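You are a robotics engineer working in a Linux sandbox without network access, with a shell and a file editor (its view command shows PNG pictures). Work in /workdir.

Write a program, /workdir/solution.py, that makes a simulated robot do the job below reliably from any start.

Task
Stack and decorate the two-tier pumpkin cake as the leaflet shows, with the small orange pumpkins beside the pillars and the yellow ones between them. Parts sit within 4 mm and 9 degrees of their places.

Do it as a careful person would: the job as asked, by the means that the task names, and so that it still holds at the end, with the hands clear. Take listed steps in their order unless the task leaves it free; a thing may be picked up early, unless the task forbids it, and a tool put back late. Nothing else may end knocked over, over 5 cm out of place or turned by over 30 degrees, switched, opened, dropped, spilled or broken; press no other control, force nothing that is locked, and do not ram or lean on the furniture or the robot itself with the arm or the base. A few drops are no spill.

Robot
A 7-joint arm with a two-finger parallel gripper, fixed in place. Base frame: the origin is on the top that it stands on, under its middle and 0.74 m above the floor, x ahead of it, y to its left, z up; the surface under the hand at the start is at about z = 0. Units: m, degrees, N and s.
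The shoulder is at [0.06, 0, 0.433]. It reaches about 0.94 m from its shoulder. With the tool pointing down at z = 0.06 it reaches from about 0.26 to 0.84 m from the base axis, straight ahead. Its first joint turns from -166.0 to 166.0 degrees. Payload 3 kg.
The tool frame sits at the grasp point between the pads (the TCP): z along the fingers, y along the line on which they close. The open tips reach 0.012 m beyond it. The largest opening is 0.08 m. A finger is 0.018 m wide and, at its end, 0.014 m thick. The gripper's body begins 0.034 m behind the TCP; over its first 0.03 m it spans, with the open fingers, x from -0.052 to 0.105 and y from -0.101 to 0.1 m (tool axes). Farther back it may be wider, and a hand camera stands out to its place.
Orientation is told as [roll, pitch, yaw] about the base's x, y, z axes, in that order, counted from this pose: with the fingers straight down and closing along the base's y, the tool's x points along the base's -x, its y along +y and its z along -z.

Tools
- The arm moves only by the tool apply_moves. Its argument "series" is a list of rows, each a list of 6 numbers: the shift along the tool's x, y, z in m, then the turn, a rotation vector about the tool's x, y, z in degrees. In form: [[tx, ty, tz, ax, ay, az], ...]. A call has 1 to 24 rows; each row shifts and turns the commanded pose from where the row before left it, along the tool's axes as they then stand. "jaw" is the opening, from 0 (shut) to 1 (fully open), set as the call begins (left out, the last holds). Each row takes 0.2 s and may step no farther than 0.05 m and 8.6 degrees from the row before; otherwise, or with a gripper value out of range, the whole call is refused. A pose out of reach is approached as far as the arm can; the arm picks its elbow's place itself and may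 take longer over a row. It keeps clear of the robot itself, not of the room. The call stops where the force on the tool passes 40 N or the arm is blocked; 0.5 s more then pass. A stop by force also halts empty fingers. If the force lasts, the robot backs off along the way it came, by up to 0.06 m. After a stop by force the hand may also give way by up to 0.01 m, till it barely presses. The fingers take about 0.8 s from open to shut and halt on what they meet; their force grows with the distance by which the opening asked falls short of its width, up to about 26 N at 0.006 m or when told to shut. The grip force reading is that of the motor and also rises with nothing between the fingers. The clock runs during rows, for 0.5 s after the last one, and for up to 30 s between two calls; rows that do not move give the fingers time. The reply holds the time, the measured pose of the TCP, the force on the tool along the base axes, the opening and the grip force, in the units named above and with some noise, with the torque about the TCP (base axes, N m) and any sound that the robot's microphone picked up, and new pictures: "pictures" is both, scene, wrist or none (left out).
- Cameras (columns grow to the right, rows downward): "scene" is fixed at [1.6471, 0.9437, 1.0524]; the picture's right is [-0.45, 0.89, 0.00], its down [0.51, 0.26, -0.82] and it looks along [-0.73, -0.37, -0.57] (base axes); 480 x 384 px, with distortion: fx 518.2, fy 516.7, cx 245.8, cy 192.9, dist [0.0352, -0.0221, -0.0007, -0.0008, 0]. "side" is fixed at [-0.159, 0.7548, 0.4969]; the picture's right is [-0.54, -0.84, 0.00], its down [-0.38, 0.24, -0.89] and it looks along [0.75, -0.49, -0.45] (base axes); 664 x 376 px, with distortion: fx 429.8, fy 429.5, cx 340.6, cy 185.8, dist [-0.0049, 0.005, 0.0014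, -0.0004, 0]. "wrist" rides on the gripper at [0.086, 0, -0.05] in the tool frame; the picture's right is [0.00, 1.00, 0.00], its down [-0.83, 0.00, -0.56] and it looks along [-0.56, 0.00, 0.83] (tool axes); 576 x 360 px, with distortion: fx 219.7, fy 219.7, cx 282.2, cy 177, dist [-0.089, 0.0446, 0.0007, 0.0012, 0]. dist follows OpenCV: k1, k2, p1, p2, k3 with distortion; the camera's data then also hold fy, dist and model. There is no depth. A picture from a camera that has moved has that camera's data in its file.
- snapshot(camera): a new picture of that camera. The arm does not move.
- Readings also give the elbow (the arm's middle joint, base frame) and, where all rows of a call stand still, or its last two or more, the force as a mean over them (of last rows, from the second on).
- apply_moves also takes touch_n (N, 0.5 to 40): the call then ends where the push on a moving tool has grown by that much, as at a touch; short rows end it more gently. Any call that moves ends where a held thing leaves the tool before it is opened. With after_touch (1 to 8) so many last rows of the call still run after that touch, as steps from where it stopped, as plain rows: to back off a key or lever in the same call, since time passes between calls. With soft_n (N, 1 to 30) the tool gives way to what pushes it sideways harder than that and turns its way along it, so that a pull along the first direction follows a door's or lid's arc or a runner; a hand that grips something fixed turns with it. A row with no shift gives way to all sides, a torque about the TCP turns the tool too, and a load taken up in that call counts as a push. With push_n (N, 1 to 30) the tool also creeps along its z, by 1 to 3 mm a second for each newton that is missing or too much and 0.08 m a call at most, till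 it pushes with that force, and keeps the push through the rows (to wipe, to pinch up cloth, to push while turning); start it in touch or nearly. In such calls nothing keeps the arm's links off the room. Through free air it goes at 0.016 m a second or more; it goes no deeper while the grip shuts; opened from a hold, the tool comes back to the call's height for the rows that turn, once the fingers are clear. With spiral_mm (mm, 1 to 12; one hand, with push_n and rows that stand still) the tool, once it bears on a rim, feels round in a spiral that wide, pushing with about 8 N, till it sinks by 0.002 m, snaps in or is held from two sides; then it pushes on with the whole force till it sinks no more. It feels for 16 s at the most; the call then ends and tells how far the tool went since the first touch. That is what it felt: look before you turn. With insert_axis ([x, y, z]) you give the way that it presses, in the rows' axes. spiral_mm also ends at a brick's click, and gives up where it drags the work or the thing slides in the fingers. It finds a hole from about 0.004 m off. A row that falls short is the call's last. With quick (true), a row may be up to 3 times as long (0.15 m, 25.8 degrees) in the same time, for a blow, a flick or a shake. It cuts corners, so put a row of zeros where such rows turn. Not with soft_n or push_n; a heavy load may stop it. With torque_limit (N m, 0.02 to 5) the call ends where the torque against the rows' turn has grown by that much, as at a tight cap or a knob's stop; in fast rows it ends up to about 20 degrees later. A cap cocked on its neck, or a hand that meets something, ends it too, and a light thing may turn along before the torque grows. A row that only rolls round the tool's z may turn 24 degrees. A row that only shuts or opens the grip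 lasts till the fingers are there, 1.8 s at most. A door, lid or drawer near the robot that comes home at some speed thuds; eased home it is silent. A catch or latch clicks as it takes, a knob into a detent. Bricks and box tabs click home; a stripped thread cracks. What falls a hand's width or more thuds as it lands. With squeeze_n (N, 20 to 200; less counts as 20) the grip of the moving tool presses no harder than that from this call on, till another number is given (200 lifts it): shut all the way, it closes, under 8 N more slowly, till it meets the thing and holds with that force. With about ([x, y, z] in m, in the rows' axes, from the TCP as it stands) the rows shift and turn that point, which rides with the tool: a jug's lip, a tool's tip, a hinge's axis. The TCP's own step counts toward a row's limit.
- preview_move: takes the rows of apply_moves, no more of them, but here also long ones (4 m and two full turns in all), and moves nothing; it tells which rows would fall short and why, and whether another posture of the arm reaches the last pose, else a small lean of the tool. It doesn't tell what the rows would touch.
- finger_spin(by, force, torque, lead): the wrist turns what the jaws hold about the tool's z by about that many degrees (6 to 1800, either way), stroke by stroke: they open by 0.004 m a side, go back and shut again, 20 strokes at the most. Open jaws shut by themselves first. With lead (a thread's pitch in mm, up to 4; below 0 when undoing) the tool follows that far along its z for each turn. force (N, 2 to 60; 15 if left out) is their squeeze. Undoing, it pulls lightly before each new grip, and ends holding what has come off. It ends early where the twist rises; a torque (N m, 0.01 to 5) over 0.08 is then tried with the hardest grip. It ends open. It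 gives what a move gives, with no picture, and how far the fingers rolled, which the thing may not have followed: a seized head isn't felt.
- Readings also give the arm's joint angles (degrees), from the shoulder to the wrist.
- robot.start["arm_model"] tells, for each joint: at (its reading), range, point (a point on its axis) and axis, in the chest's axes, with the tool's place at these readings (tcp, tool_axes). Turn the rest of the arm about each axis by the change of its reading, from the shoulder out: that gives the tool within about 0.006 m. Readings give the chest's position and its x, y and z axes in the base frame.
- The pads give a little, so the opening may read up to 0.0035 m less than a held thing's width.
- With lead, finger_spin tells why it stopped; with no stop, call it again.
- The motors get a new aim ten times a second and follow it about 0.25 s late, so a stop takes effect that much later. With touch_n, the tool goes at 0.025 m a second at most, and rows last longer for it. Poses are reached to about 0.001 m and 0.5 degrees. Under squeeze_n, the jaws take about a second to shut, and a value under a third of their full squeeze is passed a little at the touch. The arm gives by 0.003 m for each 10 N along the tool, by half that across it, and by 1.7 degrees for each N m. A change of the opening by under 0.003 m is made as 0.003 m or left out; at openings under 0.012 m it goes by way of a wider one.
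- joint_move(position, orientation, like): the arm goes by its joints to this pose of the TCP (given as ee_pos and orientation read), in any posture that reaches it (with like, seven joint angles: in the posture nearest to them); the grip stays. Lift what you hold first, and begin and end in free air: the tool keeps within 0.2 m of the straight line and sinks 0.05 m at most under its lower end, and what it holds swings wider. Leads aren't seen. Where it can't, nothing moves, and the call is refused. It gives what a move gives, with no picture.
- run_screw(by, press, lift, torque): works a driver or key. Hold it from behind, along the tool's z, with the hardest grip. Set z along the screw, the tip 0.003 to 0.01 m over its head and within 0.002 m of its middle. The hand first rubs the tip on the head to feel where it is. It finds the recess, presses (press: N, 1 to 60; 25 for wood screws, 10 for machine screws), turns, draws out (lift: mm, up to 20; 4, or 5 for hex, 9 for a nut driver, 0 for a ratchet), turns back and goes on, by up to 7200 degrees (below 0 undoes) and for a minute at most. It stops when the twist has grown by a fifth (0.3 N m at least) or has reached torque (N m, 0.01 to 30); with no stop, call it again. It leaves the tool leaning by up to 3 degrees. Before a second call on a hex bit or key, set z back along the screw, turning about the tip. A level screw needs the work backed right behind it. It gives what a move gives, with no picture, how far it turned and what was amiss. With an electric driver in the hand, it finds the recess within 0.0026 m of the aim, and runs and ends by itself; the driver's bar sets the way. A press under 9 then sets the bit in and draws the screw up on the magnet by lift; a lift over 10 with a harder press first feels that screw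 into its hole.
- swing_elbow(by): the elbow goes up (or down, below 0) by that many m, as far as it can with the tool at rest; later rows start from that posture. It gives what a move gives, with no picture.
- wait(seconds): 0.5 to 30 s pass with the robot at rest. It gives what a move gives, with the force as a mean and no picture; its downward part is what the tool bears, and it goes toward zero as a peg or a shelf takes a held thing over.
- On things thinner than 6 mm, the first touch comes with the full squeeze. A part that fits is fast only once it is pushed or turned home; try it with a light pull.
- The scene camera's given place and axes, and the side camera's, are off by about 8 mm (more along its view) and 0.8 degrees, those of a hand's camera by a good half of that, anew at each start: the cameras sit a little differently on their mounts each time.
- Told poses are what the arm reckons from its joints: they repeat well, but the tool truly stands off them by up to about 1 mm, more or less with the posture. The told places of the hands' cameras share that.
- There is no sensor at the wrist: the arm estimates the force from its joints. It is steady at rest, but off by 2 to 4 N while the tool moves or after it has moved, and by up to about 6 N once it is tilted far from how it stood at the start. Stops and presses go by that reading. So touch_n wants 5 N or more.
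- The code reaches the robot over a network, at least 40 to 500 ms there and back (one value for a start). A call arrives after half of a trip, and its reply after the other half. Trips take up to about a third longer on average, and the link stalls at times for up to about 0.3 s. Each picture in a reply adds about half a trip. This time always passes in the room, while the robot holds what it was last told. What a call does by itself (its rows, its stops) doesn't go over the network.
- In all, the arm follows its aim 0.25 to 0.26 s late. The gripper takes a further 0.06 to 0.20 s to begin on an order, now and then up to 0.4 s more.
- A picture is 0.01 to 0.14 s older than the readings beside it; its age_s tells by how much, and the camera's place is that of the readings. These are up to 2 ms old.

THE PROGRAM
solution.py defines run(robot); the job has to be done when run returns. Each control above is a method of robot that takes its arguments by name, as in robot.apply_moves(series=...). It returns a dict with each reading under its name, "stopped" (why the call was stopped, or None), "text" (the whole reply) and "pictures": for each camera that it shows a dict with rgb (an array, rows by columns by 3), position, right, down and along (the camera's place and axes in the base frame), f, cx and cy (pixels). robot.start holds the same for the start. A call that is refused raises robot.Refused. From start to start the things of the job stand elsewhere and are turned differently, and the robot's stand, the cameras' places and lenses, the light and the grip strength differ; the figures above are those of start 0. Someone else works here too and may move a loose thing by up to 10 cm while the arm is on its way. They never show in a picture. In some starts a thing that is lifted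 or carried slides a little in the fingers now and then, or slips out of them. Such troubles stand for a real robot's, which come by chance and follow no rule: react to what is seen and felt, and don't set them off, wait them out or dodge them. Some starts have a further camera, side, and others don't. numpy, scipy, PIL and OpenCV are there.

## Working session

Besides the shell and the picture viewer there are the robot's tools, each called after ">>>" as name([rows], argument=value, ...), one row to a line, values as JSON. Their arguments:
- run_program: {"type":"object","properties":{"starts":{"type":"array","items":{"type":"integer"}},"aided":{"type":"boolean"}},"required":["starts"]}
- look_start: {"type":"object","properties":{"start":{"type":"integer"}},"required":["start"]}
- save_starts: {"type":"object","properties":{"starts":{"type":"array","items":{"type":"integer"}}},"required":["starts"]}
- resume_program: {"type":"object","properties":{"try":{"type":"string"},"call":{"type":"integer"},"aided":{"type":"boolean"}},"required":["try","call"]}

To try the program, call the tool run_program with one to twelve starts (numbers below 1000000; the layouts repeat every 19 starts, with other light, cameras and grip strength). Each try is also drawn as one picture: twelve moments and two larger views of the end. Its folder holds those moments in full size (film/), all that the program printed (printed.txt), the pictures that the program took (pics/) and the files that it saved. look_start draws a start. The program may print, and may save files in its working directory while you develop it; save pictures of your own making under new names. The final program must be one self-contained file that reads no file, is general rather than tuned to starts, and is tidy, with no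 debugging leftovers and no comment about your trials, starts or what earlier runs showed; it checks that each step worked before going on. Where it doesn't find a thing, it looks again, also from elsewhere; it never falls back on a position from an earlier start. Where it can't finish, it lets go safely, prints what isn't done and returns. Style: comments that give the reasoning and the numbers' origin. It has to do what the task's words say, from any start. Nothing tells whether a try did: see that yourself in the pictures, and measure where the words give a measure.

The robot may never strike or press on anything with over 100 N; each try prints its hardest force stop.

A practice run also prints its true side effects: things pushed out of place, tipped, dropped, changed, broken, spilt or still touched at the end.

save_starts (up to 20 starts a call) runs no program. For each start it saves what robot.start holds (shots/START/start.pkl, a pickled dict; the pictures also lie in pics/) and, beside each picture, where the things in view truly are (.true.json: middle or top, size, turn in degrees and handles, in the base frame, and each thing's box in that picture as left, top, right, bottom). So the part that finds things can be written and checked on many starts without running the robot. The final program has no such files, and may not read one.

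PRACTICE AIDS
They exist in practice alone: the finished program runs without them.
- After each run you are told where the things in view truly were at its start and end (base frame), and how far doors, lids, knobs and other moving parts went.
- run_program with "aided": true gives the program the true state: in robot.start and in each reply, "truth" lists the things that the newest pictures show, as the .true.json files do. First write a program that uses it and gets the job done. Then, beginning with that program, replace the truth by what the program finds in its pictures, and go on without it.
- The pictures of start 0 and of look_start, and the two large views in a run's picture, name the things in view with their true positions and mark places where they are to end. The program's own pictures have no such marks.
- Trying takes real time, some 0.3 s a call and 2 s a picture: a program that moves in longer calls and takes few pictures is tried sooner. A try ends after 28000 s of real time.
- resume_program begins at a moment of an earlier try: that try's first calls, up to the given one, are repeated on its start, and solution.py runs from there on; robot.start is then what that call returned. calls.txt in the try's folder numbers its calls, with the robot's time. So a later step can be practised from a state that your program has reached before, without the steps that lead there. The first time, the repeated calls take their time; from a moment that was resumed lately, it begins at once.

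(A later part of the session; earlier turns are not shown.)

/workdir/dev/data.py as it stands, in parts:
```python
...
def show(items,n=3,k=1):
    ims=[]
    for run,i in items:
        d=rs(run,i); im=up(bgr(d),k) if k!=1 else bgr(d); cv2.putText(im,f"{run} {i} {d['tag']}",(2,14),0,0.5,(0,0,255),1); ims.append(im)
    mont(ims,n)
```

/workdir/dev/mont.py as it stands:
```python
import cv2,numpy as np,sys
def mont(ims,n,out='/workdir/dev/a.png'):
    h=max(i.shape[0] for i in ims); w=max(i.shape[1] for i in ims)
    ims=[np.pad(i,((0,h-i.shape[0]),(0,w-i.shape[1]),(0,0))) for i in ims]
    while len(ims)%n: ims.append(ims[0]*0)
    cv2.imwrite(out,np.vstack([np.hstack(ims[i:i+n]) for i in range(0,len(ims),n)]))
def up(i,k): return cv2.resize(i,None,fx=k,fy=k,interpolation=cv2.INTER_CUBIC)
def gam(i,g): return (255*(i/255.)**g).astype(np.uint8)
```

```bash
cd /workdir; cat dev/debug.py dev/mk.sh dev/mkr.sh dev/sum.sh; cat dev/lib.py; ls runs/165_start27 | head -80; cat runs/165_start27/log.txt | head -60
```

```text
# ---- development wrapper (not part of the final program)
import pickle, sys, time, traceback, warnings
np.set_printoptions(suppress=True, precision=1, linewidth=200)
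_log = open('log.txt', 'w'); _all = open('all.txt', 'w'); _S = dict(n=0, calls=0, job=None, truth={})
def L(*a):
    j = _S['job']; print('%5.0f c%d' % (j.arm.reply['clock'], _S['calls']), *a, file=_log, flush=True)
class _Counted:
    def __init__(s, r): s._r = r; s.start = r.start; s.Refused = r.Refused
    def __getattr__(s, n):
        f = getattr(s._r, n)
        def g(**k):
            r = f(**k); _S['calls'] += 1
            if n != 'snapshot': print(_S['calls'], n[:5], len(k.get('series', [])), 'jaw %.4f' % (k['jaw'] * .08) if 'jaw' in k else '', r['clock'], r['ee_pos'], r['orientation'], r['contact_force'], r['grip_width'], r['grip_force'], (r.get('stopped') or '')[:40], file=_all, flush=True)
            if r.get('stopped'): L('   STOP', n, r['stopped'][:70], r.get('contact_force'))
            for key in ('sound', 'sounds'):
                if r.get(key): L('   SOUND', r[key])
            return r
        return g
_pic = Arm.picture
def _picture(self):
    pic = _pic(self); f = sys._getframe(1); names = []
    while f: names.append(f.f_code.co_name); f = f.f_back
    tag = [n for n in names if n not in ('view', 'look_at', 'w', '<genexpr>', '<lambda>')][0].replace('_', '')
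    j = _S['job']; d = dict(pic); del d['rgb']
    d.update(ee_pos=self.p, R=self.R, truth=self.reply.get('truth'), w=self.width, tag=tag, mount=j.mount, png=cv2.imencode('.png', pic['rgb'])[1],
             held=j.held and ((j.held.kind.name, j.held.tip, j.held.axis) if isinstance(j.held, Grip) else tuple(j.held)))
    pickle.dump(d, open(f"s{_S['n']:03d}_{tag}.pkl", 'wb')); _S['n'] += 1; _S['now'] = d['truth'] or []
    for t in _S['now']:
        if t['name'] in ('large cake tier', 'cake leaflet', 'tier board', 'decoration board', 'small cake tier'):
            o = _S['truth'].get(t['name']); _S['truth'][t['name']] = t
            if o and t['name'] != 'small cake tier' and (np.abs(np.array(o['centre']) - t['centre']).max() > 0.0015 or abs(wrap(o['yaw'] - t['yaw'])) > 1.5):
                L('   CHANGE', t['name'], o['centre'], o['yaw'], '->', t['centre'], t['yaw'])
    return pic
Arm.picture = _picture
_NM = {'pillar': 'cake pillar', 'orange pumpkin': 'small sugar pumpkin', 'yellow pumpkin': 'small sugar pumpkin', 'large pumpkin': 'large sugar pumpkin', 'cinnamon stick': 'cinnamon stick'}
def _near(kind, p):
    c = [t for t in _S.get('now', []) if t['name'] == _NM[kind.name]]
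    return min(c, key=lambda t: np.linalg.norm(np.array(t['centre']) - p)) if c else None
def _inhand(j):
    g = j.held; k = g.kind; m = j.arm.p + j.arm.R @ (g.tip + g.axis * (k.top - k.foot) / 2); t = _near(k, m)
    return t and (j.arm.R.T @ (t['centre'] - m) * 1e3, t['tilt'])
def _tier(j):
    t = _S['truth'].get('small cake tier'); return t and (t['centre'], t['yaw'], t['tilt'])
def _placed(j, r, place):
    h = j.table.cake.hole(place) if place.ring else at_height(j.table.cake.middle, 0.2); t = _near(place.kind, h)
    return t and ((t['centre'] - h)[:2] * 1e3, t['foot_top_z'], t['tilt'])
_after = dict(
    glance=lambda j, r: (j.table.cake, j.table.leaflet), overview=lambda j, r: (j.table.cake.middle * 1e3, j.table.leaflet.middle * 1e3, [len(p) for p in j.table.patches]),
    calibrate=lambda j, r: (j.mount * 1e3, j.table.cake.middle * 1e3, round(j.table.cake.yaw, 1)), locate_cake=lambda j, r: (j.table.cake.middle * 1e3, round(j.table.cake.yaw, 1)),
    look_at_boards=lambda j, r: ([k.name for k in j.missing()], len(j.table.waiting), j.table.tier is not None, 'pics', _S['n']),
    pick=lambda j, r, k: (k.name, j.arm.width, np.round(j.arm.q)), come_over=lambda j, r, p: (_inhand(j), np.round(j.arm.q)), enters=lambda j, r, *a: r or None or 'MISS',
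    set_in=_placed, measure_tier=lambda j, r: ((j.table.tier - j.table.board.middle) * 1e3, round(j.table.board.yaw, 1), _tier(j)),
    sight_held_tier=lambda j, r: (j.held.middle * 1e3, j.held.axis * 57.3, round(j.held.offset), j.arm.width, j.arm.squeeze, _tier(j), np.round(j.arm.q)),
    sandwich_force=lambda j, r: (j.sandwich, j.arm.width, round(r, 1)), return_tier=lambda j, r: '', stack_tier=lambda j, r: _tier(j), put_back=lambda j, r: '', back_off=lambda j, r: '')
def _wrap(name, after):
    f = getattr(Job, name)
    def w(self, *a, **k):
        try: r = f(self, *a, **k)
        except Trouble as e:
            if not getattr(e, 'told', 0): e.told = 1; L('TROUBLE in', name, e, 'pic', _S['n'] - 1); print('TROUBLE', name, e)
            raise
        try: s = after(self, r, *a)
        except Exception as e: s = repr(e)
        if s is not True: L(name, *(s if isinstance(s, tuple) else [s]))
        return r
    setattr(Job, name, w)
for _n, _a in _after.items():
    if hasattr(Job, _n): _wrap(_n, _a)
def run(robot):
    _S['job'] = job = Job(_Counted(robot)); t0 = time.process_time()
    job.run(); L('END cpu %.0f' % (time.process_time() - t0))
for _n in ('PILLAR', 'ORANGE', 'YELLOW', 'LARGE', 'STICK'): _S[globals()[_n].name] = _n
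Kind.__repr__ = lambda k: _S[k.name]
def _save(name):
    f = getattr(Job, name)
    def w(self, *a):
        with np.printoptions(precision=7, threshold=99999, suppress=True):
            open(f"state{_S['calls']:03d}_{name}.txt", 'w').write(repr(dict(table=vars(self.table), mount=self.mount, calibrated=self.calibrated, held=self.held, origin=self.origin)))
        return f(self, *a)
    setattr(Job, name, w)
for _n in ('add_part', 'stack_tier', 'take_tier', 'set_in', 'survey', 'sight_held_tier'): _save(_n)
def restore(robot, text):
    _S['job'] = job = Job(_Counted(robot)); s = eval(text, dict(globals(), array=np.array))
    vars(job.table).update(s.pop('table')); vars(job).update(s); return job
def tr(robot, name='small cake tier'):
    for c in ('wrist', 'scene'):
        o = [t for t in robot.snapshot(camera=c)['truth'] if t['name'] == name]
        if o: return o[0]
cd /workdir; cat src/p1_arm.py src/p0_kit.py src/p2_plan.py src/p3_see.py src/p4_job.py src/p5_run.py "$@" > solution.py; python -m py_compile solution.py
# mkr.sh statefile script
cd /workdir; (echo "STATE='''"; cat $1; echo "'''.strip()") > dev/_state.py; sh dev/mk.sh dev/debug.py dev/_state.py $2
# sum.sh run : the tier's closing and the troubles of each start
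cd /workdir/runs; for d in $1_*; do echo "== $d"; awk '/jaw 0.04[0-9]4|jaw 0.04[0-9]5/{f=1;n=0} f{printf "%s%.1f/%s%s ", ($4=="jaw"?"["$5"]":""), ($4=="jaw"?$16:$14)*1000, ($4=="jaw"?$17:$15), (/stopped/?"S":""); if(++n>26||/jaw 0.08/){print ""; f=0}}' $d/all.txt; grep "sight_held" $d/log.txt | sed 's/.*tier \[ *\([^]]*\)\] \[ *\([^]]*\)\].*/(\1;\2)/' | tr -s ' \n' ' '; echo; grep "TROUBLE\|CHANGE\|SOUND" $d/log.txt | cut -c1-150; done
import sys,time,warnings
exec(''.join(open(f'/workdir/src/{n}.py').read() for n in ('p1_arm','p0_kit','p2_plan','p3_see','p4_job')))
from data import *
np.set_printoptions(suppress=True,precision=2,linewidth=200)
def fingers(d):
    f=np.vstack([FINGER,[[x,y,-0.046,0.003] for x in(-0.009,0.009) for y in (0.014,0.03)]])+[0,d['w']/2,0,0.0015]
    return [posed(f*[1,s,1,1],d['ee_pos'],d['R']) for s in (1,-1)]
def V(d,mount=np.zeros(6)): return View(d,mount,fingers(d) if 'w' in d else ())
def T(d,name): return [t for t in d['truth'] if t['name']==name]
M=pickle.load(open('/workdir/dev/mounts.pkl','rb'))
NM={'pillar':'cake pillar','orange pumpkin':'small sugar pumpkin','yellow pumpkin':'small sugar pumpkin','large pumpkin':'large sugar pumpkin','cinnamon stick':'cinnamon stick'}
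KIND={k.name:k for k in (PILLAR,ORANGE,YELLOW,LARGE,STICK)}
def patch(d,v,P,r=30,k=3,text=''):
    u=v.pixels(P); im=up(cv2.getRectSubPix(bgr(d),(2*r,2*r),tuple(map(float,u))),k); cv2.drawMarker(im,(r*k,r*k),(0,255,0),0,8,1)
    cv2.putText(im,text,(2,12),0,0.45,(0,0,255),1); return im
all.txt
calls.txt
film
film.png
log.txt
pics
printed.txt
s000_overview.pkl
s001_calibrate.pkl
s002_calibrate.pkl
s003_calibrate.pkl
s004_calibrate.pkl
s005_lookatboards.pkl
s006_lookatboards.pkl
s007_pick.pkl
s008_comeover.pkl
s009_setin.pkl
s010_pick.pkl
s011_comeover.pkl
s012_setin.pkl
s013_pick.pkl
s014_comeover.pkl
s015_overview.pkl
s016_locatecake.pkl
s017_lookatboards.pkl
s018_lookatboards.pkl
s019_lookatboards.pkl
s020_lookatboards.pkl
s021_comeover.pkl
s022_overview.pkl
s023_locatecake.pkl
s024_lookatboards.pkl
s025_lookatboards.pkl
s026_pick.pkl
s027_overview.pkl
s028_locatecake.pkl
s029_lookatboards.pkl
s030_lookatboards.pkl
s031_pick.pkl
solution.py
state000_survey.txt
state014_add_part.txt
state022_set_in.txt
state037_add_part.txt
state045_set_in.txt
state059_add_part.txt
state067_set_in.txt
state099_survey.txt
state112_add_part.txt
state112_set_in.txt
state148_survey.txt
state156_add_part.txt
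state159_survey.txt
state167_add_part.txt
    0 c0 glance Disc(middle=array([0.5, 0.3, 0. ]), yaw=0.0) Pose(middle=array([0.4, 0.1, 0. ]), yaw=np.float64(-93.31407483429037))
    4 c2 overview [468.8 242.5   0. ] [461.6  71.6   0. ] [95, 114]
   21 c10 calibrate [ 5.6 -1.8  0.8 -4.1  2.2  9. ] [464.7 253.8   0. ] 269.9
   30 c14 look_at_boards [] 11 True pics 7
   43 c22 pick pillar 0.0154 [32. 45.  0. 94. -1. 26.  3.]
   48 c24 come_over (array([-1.3,  0.2,  1.3]), 0) [  22.    8.    3.  144.   28.   32. -120.]
   65 c37 set_in [-0.6  1.2] [0.012, 0.127] 0
   77 c45 pick pillar 0.0154 [ 27.  57.   0.  70.  16.  44. -58.]
   81 c47 come_over (array([-1. ,  0.3,  0.9]), 0) [  27.   16.    3.  132.   26.   35. -112.]
   98 c59 set_in [-0.7  0.8] [0.012, 0.127] 0
  111 c67 pick pillar 0.0154 [26. 69.  0. 48.  1. 47. -5.]
  118 c71 come_over (array([-2.7, -0. ,  1. ]), 1) [  30.   10.    4.  140.   21.   38. -133.]
  124 c76 enters MISS
  127 c79 enters MISS
  131 c82 enters MISS
  134 c85 enters MISS
  137 c88 enters MISS
  141 c91 enters MISS
  149 c98 enters MISS
  149 c98 TROUBLE in set_in the pillar did not go into its hole pic 14
  151 c99 back_off 
  155 c101 overview [464.7 248.1   0. ] [450.3  74.8   0. ] [97, 116]
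  157 c103 locate_cake [464.5 254.1   0. ] 269.9
  177 c112 look_at_boards [] 8 True pics 21
  183 c114 come_over (array([-3.5,  0.2,  1.9]), 1) [  31.   10.    4.  140.   21.   39. -134.]
  190 c120 enters MISS
  193 c123 enters MISS
  196 c126 enters MISS
  201 c130 enters MISS
  204 c133 enters MISS
  208 c136 enters MISS
  211 c139 enters MISS
  211 c139 TROUBLE in set_in the pillar did not go into its hole pic 21
  214 c140 back_off 
  222 c145    STOP apply_moves stopped in row 3: the force on the tool changed by as much as was aske [1.2, -1.0, 2.6]
  228 c148 put_back 
  231 c150 overview [462.  247.9   0. ] [454.6  74.5   0. ] [90, 111]
  234 c152 locate_cake [464.4 253.9   0. ] 269.9
  241 c156 look_at_boards [] 9 True pics 26
  246 c159 TROUBLE in pick the pillar is not where it was pic 26
  246 c159 back_off 
  249 c161 overview [461.9 247.7   0. ] [447.8  74.9   0. ] [91, 112]
  252 c163 locate_cake [464.5 253.7   0. ] 269.8
  259 c167 look_at_boards [] 9 True pics 31
  265 c170 TROUBLE in pick the pillar is not where it was pic 31
  265 c170 back_off 
  265 c170 END cpu 17
```

```bash
cd /workdir/dev; cat data.py; cat ../src/p2_plan.py; sed -n 66,100p ../runs/165_start27/all.txt | cut -c1-170
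```

```text
import pickle,glob,cv2,numpy as np
from mont import *
def files(s,tag='*'): return sorted(glob.glob(f'/workdir/runs/06[56]_start{s}/s???_{tag}.pkl'))
def load(f):
    d=pickle.load(open(f,'rb')); d['rgb']=cv2.imdecode(d['png'],1); return d
def shots(s,tag='*'): return [load(f) for f in files(s,tag)]
def start(s): return pickle.load(open(f'/workdir/shots/{s}/start.pkl','rb'))
def bgr(d): return d['rgb'][...,::-1].copy()
def rs(run,n):
    d=load(glob.glob(f'/workdir/runs/{run}/s{n:03d}_*.pkl')[0]); return d
def show(items,n=3,k=1):
    ims=[]
    for run,i in items:
        d=rs(run,i); im=up(bgr(d),k) if k!=1 else bgr(d); cv2.putText(im,f"{run} {i} {d['tag']}",(2,14),0,0.5,(0,0,255),1); ims.append(im)
    mont(ims,n)

# ---------------------------------------------------------------------------- keeping clear

def shell(low, high, radius=0.0, pitch=0.012):
    """Balls (x, y, z, radius) over the faces of a box."""
    ticks = [np.linspace(a, b, int(np.ceil((b - a) / pitch)) + 1) for a, b in zip(low, high)]
    grid = np.stack(np.meshgrid(*ticks), axis=-1).reshape(-1, 3)
    grid = grid[(np.isclose(grid, low) | np.isclose(grid, high)).any(axis=1)]
    return np.c_[grid, np.full(len(grid), radius)]


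# The hand in the tool's axes, from the robot's data and its pictures.
HAND = np.vstack([
    shell([-0.012, -0.092, -0.094], [0.012, 0.092, -0.046], 0.010, 0.016),      # body, front
    shell([-0.020, -0.092, -0.094], [0.020, 0.092, -0.070], 0.011, 0.020),      # body, back
    shell([-0.048, -0.016, -0.075], [-0.030, 0.016, -0.039], 0.004, 0.018),     # box opposite the camera
    shell([0.030, -0.004, -0.076], [0.074, 0.004, -0.054], 0.005),              # camera's bracket
    shell([0.076, -0.013, -0.078], [0.104, 0.013, -0.042], 0.004, 0.014),       # camera
    [[0, 0, z, 0.047] for z in (-0.125, -0.15, -0.18, -0.21, -0.245)],          # flange and wrist
    [[-0.035, -0.035, -0.127, 0.026], [-0.05, -0.05, -0.125, 0.026]],           # the wrist's bump
    [[0, y, -0.112, 0.012] for y in (0.05, 0.07, 0.09)]])                       # cable
FINGER = np.vstack([shell([-0.008, 0.001, -0.006], [0.008, 0.013, 0.011], 0.001, 0.006),
                    shell([-0.0085, 0.009, -0.018], [0.0085, 0.017, -0.012], 0.002, 0.009),
                    shell([-0.0085, 0.012, -0.034], [0.0085, 0.024, -0.025], 0.002, 0.009)])

# The black plate that carries the robot overhangs the table; its post stands at the back left.
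STAND = (np.array([-0.022, 0.0475, 0.0845]), np.eye(3), np.array([0.168, 0.1675, 0.0155]))
STAND_POST = (-0.15, 0.17, 0.04, 0.0, 1.0)


def hand_balls(opening):
    finger = FINGER + [0, opening / 2, 0, 0]
    return np.vstack([HAND, finger, finger * [1, -1, 1, 1]])


def posed(balls, p, R):
    return np.c_[balls[:, :3] @ R.T + p, balls[:, 3]]


def forearm_balls(points, axes):
    """The wrist joints, the plate along the forearm's side and the forearm."""
    wrist, along, side = points[4], axes[4], axes[5]
    balls = [(0, 0, 0.055), (0, 0.04, 0.056), (0, 0.078, 0.055), (0.05, 0.09, 0.04), (0.1, 0.08, 0.04),
             (0.15, 0.06, 0.045), (0.19, 0.02, 0.06), (0.24, 0, 0.06), (0.3, 0, 0.06)]
    return np.array([[*(wrist - back * along + out * side), r] for back, out, r in balls]
                    + [[*(wrist + 0.045 * unit(points[6] - wrist)), 0.055]])


class Obstacles:
    """Upright drums (x, y, radius, bottom, top) and boxes (middle, axes, half sizes) over a floor."""

    def __init__(self, drums=(), boxes=(), floor=0.0):
        self.drums = np.array([STAND_POST, *drums], float)
        self.boxes, self.floor = [STAND, *boxes], floor

    def gap(self, balls):
        x, y, z, r = balls.T[:, :, None]
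        cx, cy, radius, bottom, top = self.drums.T
        side, above = np.hypot(x - cx, y - cy) - radius, np.maximum(z - top, bottom - z)
        gaps = [(np.hypot(side.clip(0), above.clip(0)) + np.maximum(side, above).clip(None, 0) - r).min(),
                (z - r).min() - self.floor]
        for middle, axes, half in self.boxes:
            out = np.abs((balls[:, :3] - middle) @ axes) - half
            gaps.append((np.linalg.norm(out.clip(0), axis=1) + out.max(axis=1).clip(None, 0) - r[:, 0]).min())
        return min(gaps)


# One way of doing something: the tool's poses on it and the balls that ride with the tool at each.
Way = namedtuple('Way', 'cost poses balls note q', defaults=(None, None))


class Planner:
    """Chooses among ways by their room to spare, and finds joint paths between them."""

    AMPLE = 0.012       # more room than this is no better: places are known to a few mm

    def __init__(self, arm):
        self.arm, self.kin = arm, Kinematics(arm.robot.start)

    def sound(self, q):
        """The room behind the robot is unseen, so the elbow stays over the base or ahead of it."""
        return q is not None and self.kin.margin(q) > 4 and q[1] > -10 and abs(q[2]) < 35

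    def posture(self, p, R, seed=None):
        for start in self.kin.seeds(p, R) if seed is None else [seed]:
            q = self.kin.inverse(p, R, start)
            if self.sound(q):
                return q
        return None

    def arm_gap(self, q, obstacles):
        return obstacles.gap(forearm_balls(*self.kin.forward(q)[2:]))

    def best(self, ways, obstacles, least=0.001):
        """The cheapest way in reach, with its first posture; None if there is none."""
        ranked = []
        for way in ways:
            gap = self.AMPLE
            for (p, R), balls in zip(way.poses, way.balls):
                gap = min(gap, obstacles.gap(posed(balls, p, R)))
                if gap < least:
                    break
            else:
                ranked.append(way._replace(cost=way.cost + 2 * (1 - gap / self.AMPLE) ** 2))
        best = None
        for way in sorted(ranked, key=lambda w: w.cost):
            if best and way.cost >= best.cost:
                break
            postures = []
            for p, R in way.poses:
                q = self.posture(p, R, postures[-1] if postures else None)
                if q is None or self.arm_gap(q, obstacles) < least + 0.003:
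                    break
                postures.append(q)
            else:
                cramped = max(0.0, 1 - min(map(self.kin.margin, postures)) / 20)
                room = min(self.arm_gap(q, obstacles) for q in postures)
                cost = (way.cost + 0.5 * cramped ** 2 + 2 * max(0.0, 1 - room / (2 * self.AMPLE)) ** 2
                        + np.abs(postures[0] - self.arm.q).max() / 1500 + abs(postures[0][2]) / 150
                        + max(0.0, 20 - min(abs(q[5]) for q in postures)) / 100)
                if not best or cost < best.cost:
                    best = way._replace(cost=cost, q=postures[0])
        return best

    def gap_at(self, q, balls, obstacles):
        p, R, points, axes = self.kin.forward(q)
        return obstacles.gap(np.vstack([posed(balls, p, R), forearm_balls(points, axes)]))

    def leg_is_free(self, qa, qb, balls, obstacles):
        """Joints move evenly; 20 mm of room is asked for, or nearly as much as the ends have."""
        need = min(0.02, min(self.gap_at(q, balls, obstacles) for q in (qa, qb)) - 0.002)
        steps = np.linspace(qa, qb, int(np.abs(qb - qa).max() / 3) + 6)
        return all(self.gap_at(q, balls, obstacles) >= need for q in steps[1:-1])

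    def route(self, p, R, q, balls, obstacles):
        """Stops on the way to a pose: direct if free, else over ever higher points above both ends."""
        arm = self.arm

        def raised(place, tool, posture, z):
            if z < place[2] + 0.01:
                return []
            for out in (0.0, 0.05, 0.1, -0.05):
                via = at_height(place + out * heading(azimuth_of(place)), z)
                lifted = self.posture(via, tool, posture)
                if lifted is not None and self.gap_at(lifted, balls, obstacles) > 0.015:
                    return [(via, tool, lifted)]
            return []

        top = max(arm.p[2], p[2])
        for z in (0.0, top, top + 0.04, top + 0.08, top + 0.13, top + 0.19):
            stops = raised(arm.p, arm.R, arm.q, z) + raised(p, R, q, z) + [(p, R, q)]
            postures = [arm.q] + [stop[2] for stop in stops]
            if all(self.leg_is_free(a, b, balls, obstacles) for a, b in zip(postures, postures[1:])):
                return stops
        raise Trouble('no free path for the arm')

    def swing(self, p, R, q, splits=2):
        """A joint move that the robot refuses as too wide is made in halves."""
        try:
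            return self.arm.swing(p, R, q)
        except self.arm.robot.Refused as refusal:
            if not splits:
                raise Trouble(f'the arm refused a move ({refusal})')
        half = (self.arm.q + q) / 2
        return self.swing(*self.kin.forward(half)[:2], half, splits - 1) or self.swing(p, R, q, splits - 1)

    def travel(self, way, obstacles, balls=None):
        """Goes to the way's first pose; returns why it was stopped, or None."""
        balls = way.balls[0] if balls is None else balls
        for p, R, q in self.route(*way.poses[0], way.q, balls, obstacles):
            stopped = self.swing(p, R, q)
            if stopped:
                return stopped
        return None

66 apply 3  109.4 [0.814, 0.3737, 0.1349] [0.0, -15.0, 30.1] [0.5, -0.7, -0.8] 0.0154 28.2 
67 apply 3  110.6 [0.8137, 0.3739, 0.1849] [0.0, -14.9, 30.1] [0.8, -0.3, -0.5] 0.0154 27.9 
68 joint 0  112.0 [0.8139, 0.3737, 0.2619] [0.0, -15.0, 30.1] [1.1, -1.1, -0.3] 0.0154 28.2 
69 joint 0  115.7 [0.4255, 0.2761, 0.262] [0.0, -15.1, 150.0] [1.7, -0.3, 0.2] 0.0146 28.0 
70 joint 0  116.7 [0.4257, 0.2764, 0.2217] [0.0, -15.1, 150.0] [1.5, -0.8, 0.3] 0.0146 28.3 
71 apply 1  117.5 [0.4255, 0.2765, 0.2218] [0.0, -15.1, 150.0] [1.5, -0.9, 0.2] 0.0146 28.5 
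72 apply 6  119.3 [0.4252, 0.2762, 0.1919] [0.0, -15.1, 150.0] [1.0, -0.7, -0.4] 0.0146 27.9 
73 apply 4  120.8 [0.4252, 0.276, 0.1868] [0.0, -15.1, 150.0] [0.7, -0.5, -0.4] 0.0146 27.2 
74 apply 3  121.9 [0.4255, 0.2759, 0.1845] [0.1, -15.1, 149.9] [0.8, -0.9, 2.7] 0.0146 28.0 
75 apply 3  123.3 [0.4248, 0.276, 0.1829] [0.2, -15.1, 150.0] [-0.5, -2.6, 7.8] 0.0146 28.2 
76 apply 1  124.0 [0.4244, 0.2759, 0.1891] [0.0, -15.1, 150.0] [1.0, 0.0, -0.8] 0.0146 28.1 
77 apply 3  125.2 [0.4228, 0.277, 0.1865] [0.0, -15.1, 150.0] [0.8, 0.0, 0.0] 0.0146 28.2 
78 apply 3  126.4 [0.4233, 0.2768, 0.1848] [0.1, -15.2, 150.0] [0.0, -0.8, 5.6] 0.0146 28.6 
79 apply 1  127.2 [0.4227, 0.2767, 0.1889] [0.0, -15.1, 150.0] [0.6, 0.1, -0.6] 0.0146 27.5 
80 apply 4  128.7 [0.4272, 0.2751, 0.1864] [0.0, -15.1, 150.0] [0.8, 0.2, -0.3] 0.0146 27.7 
81 apply 3  129.9 [0.4275, 0.2742, 0.1846] [0.1, -15.2, 150.0] [0.0, -0.8, 5.2] 0.0146 27.9 
82 apply 1  130.7 [0.427, 0.2743, 0.1888] [0.0, -15.1, 150.0] [0.8, -0.3, -0.5] 0.0146 27.8 
83 apply 4  132.1 [0.4229, 0.2749, 0.1867] [0.0, -15.1, 150.0] [0.7, -0.3, -0.5] 0.0146 28.0 
84 apply 3  133.2 [0.423, 0.2748, 0.1838] [0.1, -15.1, 150.0] [-0.6, -1.9, 6.4] 0.0146 28.1 
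85 apply 1  134.0 [0.4228, 0.2745, 0.189] [0.0, -15.1, 150.0] [0.6, 0.1, -1.0] 0.0146 28.0 
86 apply 4  135.4 [0.4271, 0.2771, 0.1867] [0.0, -15.1, 150.0] [0.8, 0.3, -0.9] 0.0146 27.5 
87 apply 3  136.6 [0.4274, 0.2769, 0.1847] [0.1, -15.2, 150.0] [0.5, -0.1, 4.9] 0.0146 28.2 
88 apply 1  137.4 [0.4277, 0.2772, 0.1894] [0.0, -15.1, 150.0] [1.4, 1.0, -1.1] 0.0146 27.9 
89 apply 4  138.7 [0.4257, 0.2735, 0.1869] [0.0, -15.1, 150.0] [1.1, 0.6, -0.4] 0.0146 27.4 
90 apply 3  139.9 [0.4254, 0.2731, 0.1845] [0.2, -15.2, 149.9] [-0.2, -0.6, 7.0] 0.0146 27.8 
91 apply 1  140.7 [0.4252, 0.2728, 0.1897] [0.0, -15.1, 150.0] [0.6, 1.1, 0.1] 0.0146 28.1 
92 apply 4  142.1 [0.4254, 0.2782, 0.1869] [0.0, -15.1, 150.0] [0.9, 0.8, 0.6] 0.0146 28.0 
93 apply 3  143.3 [0.4252, 0.2782, 0.1842] [0.0, -15.1, 150.0] [0.8, 0.9, 1.9] 0.0146 28.1 
94 apply 3  144.4 [0.4251, 0.2779, 0.1829] [0.0, -15.1, 150.0] [0.5, 0.8, 2.7] 0.0146 27.7 
95 apply 3  145.6 [0.4252, 0.278, 0.1812] [0.0, -15.1, 150.0] [0.3, 0.8, 2.5] 0.0146 27.6 
96 apply 3  146.8 [0.4252, 0.2779, 0.1797] [0.0, -15.1, 150.0] [0.1, 0.4, 3.6] 0.0146 27.9 
97 apply 3  148.0 [0.4252, 0.2782, 0.1779] [0.1, -15.2, 150.0] [-0.1, -0.2, 5.5] 0.0146 27.7 
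98 apply 1  148.8 [0.4246, 0.2778, 0.1897] [0.0, -15.1, 150.0] [0.7, -0.2, 0.2] 0.0146 27.9 
99 apply 9  151.2 [0.4246, 0.2781, 0.2304] [0.0, -15.1, 150.0] [0.8, -1.6, -0.6] 0.0146 27.9 
100 joint 0  154.2 [0.465, 0.2804, 0.4142] [0.1, 18.0, 90.3] [0.2, -0.9, 0.5] 0.0146 28.4 
```

```bash
cd /workdir/dev; cat mont.py; python -c "
from data import *
show([('165_start27',11),('165_start27',14),('165_start27',21),('165_start27',20)],2,1.5)
"; sed -n 1,40p ../runs/165_start14/log.txt | cut -c1-150
```

```text
import cv2,numpy as np,sys
def mont(ims,n,out='/workdir/dev/a.png'):
    h=max(i.shape[0] for i in ims); w=max(i.shape[1] for i in ims)
    ims=[np.pad(i,((0,h-i.shape[0]),(0,w-i.shape[1]),(0,0))) for i in ims]
    while len(ims)%n: ims.append(ims[0]*0)
    cv2.imwrite(out,np.vstack([np.hstack(ims[i:i+n]) for i in range(0,len(ims),n)]))
def up(i,k): return cv2.resize(i,None,fx=k,fy=k,interpolation=cv2.INTER_CUBIC)
def gam(i,g): return (255*(i/255.)**g).astype(np.uint8)
    0 c0 glance Disc(middle=array([0.5, 0.3, 0. ]), yaw=0.0) Pose(middle=array([0.5, 0.1, 0. ]), yaw=np.float64(-95.43592516570965))
    4 c2 overview [462.1 249.6   0. ] [461.8  70.5   0. ] [87, 117]
   22 c10 calibrate [-0.8 -2.4  3.5  3.6 -4.5 -0.2] [465.8 255.3   0. ] 269.9
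   32 c14 look_at_boards [] 11 True pics 7
   45 c22 pick pillar 0.0154 [28. 44.  1. 96.  0. 25. -2.]
   50 c24 come_over (array([ 0.8,  0.3, -0.2]), 0) [  23.    8.    2.  143.   28.   33. -119.]
   68 c38 set_in [ 0.3 -0.3] [0.012, 0.127] 0
   81 c46 pick pillar 0.0154 [ 26.  58.   0.  68.  16.  45. -59.]
   85 c48 come_over (array([ 0.5,  0.1, -0. ]), 0) [  28.   17.    2.  130.   24.   38. -120.]
  101 c60 set_in [-0.8 -0.7] [0.012, 0.127] 0
  114 c68 pick pillar 0.0145 [ 27.  69.   0.  53.  12.  35. -27.]
  118 c70 come_over (array([-0.1,  0.2,  0.3]), 0) [  36.    8.    2.  147.   65.   22. -113.]
  135 c82 set_in [-0.9 -0.9] [0.012, 0.127] 0
  150 c90 pick orange pumpkin 0.024 [ 65.  22.   1. 143. -29.  26. -26.]
  156 c94 come_over (array([-1. ,  0.2, -0.1]), 0) [ 20.  16.   0. 144.  34.  27.  49.]
  171 c106 set_in [-0.6 -0.3] [0.058, 0.102] 0
  185 c116 pick orange pumpkin 0.024 [ 81.  20.   2. 147.   3.  28.   5.]
  185 c117    STOP joint_move the held thing left the tool; the commanded pose is now the measured o [0.4, 1.0, -2.2]
  187 c117 TROUBLE in come_over the thing is not in the fingers pic 19
  187 c117 back_off 
  191 c119 overview [465.8 247.8   0. ] [458.7  68.    0. ] [99, 120]
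  193 c121 locate_cake [465.9 254.9   0. ] 269.9
  235 c137 look_at_boards ['orange pumpkin'] 6 True pics 30
  246 c145 pick orange pumpkin 0.024 [ 69.  16.   2. 157.  27.  21.  15.]
  250 c147 come_over (array([ 0.5, -0.1,  0. ]), 0) [ 30.  33.   0. 110.   6.  51.  15.]
  268 c161 set_in [-0.1  0.7] [0.058, 0.102] 0
  268 c161 TROUBLE in pick no orange pumpkin was found within reach pic 32
  268 c161 back_off 
  271 c163 overview [462.1 249.3   0. ] [459.5  67.7   0. ] [98, 112]
  274 c165 locate_cake [465.9 254.8   0. ] 269.8
  316 c181 look_at_boards ['orange pumpkin'] 5 True pics 43
  316 c181 TROUBLE in pick no orange pumpkin was found within reach pic 42
  316 c181 back_off 
  319 c183 overview [462.2 249.2   0. ] [459.  68.   0.] [97, 112]
  322 c185 locate_cake [466.1 254.9   0. ] 269.8
  366 c201 look_at_boards ['orange pumpkin'] 5 True pics 53
  366 c201 TROUBLE in pick no orange pumpkin was found within reach pic 52
  366 c201 back_off 
  369 c203 overview [462.3 249.3   0. ] [459.   67.8   0. ] [97, 111]
  371 c205 locate_cake [465.9 255.    0. ] 269.9
```

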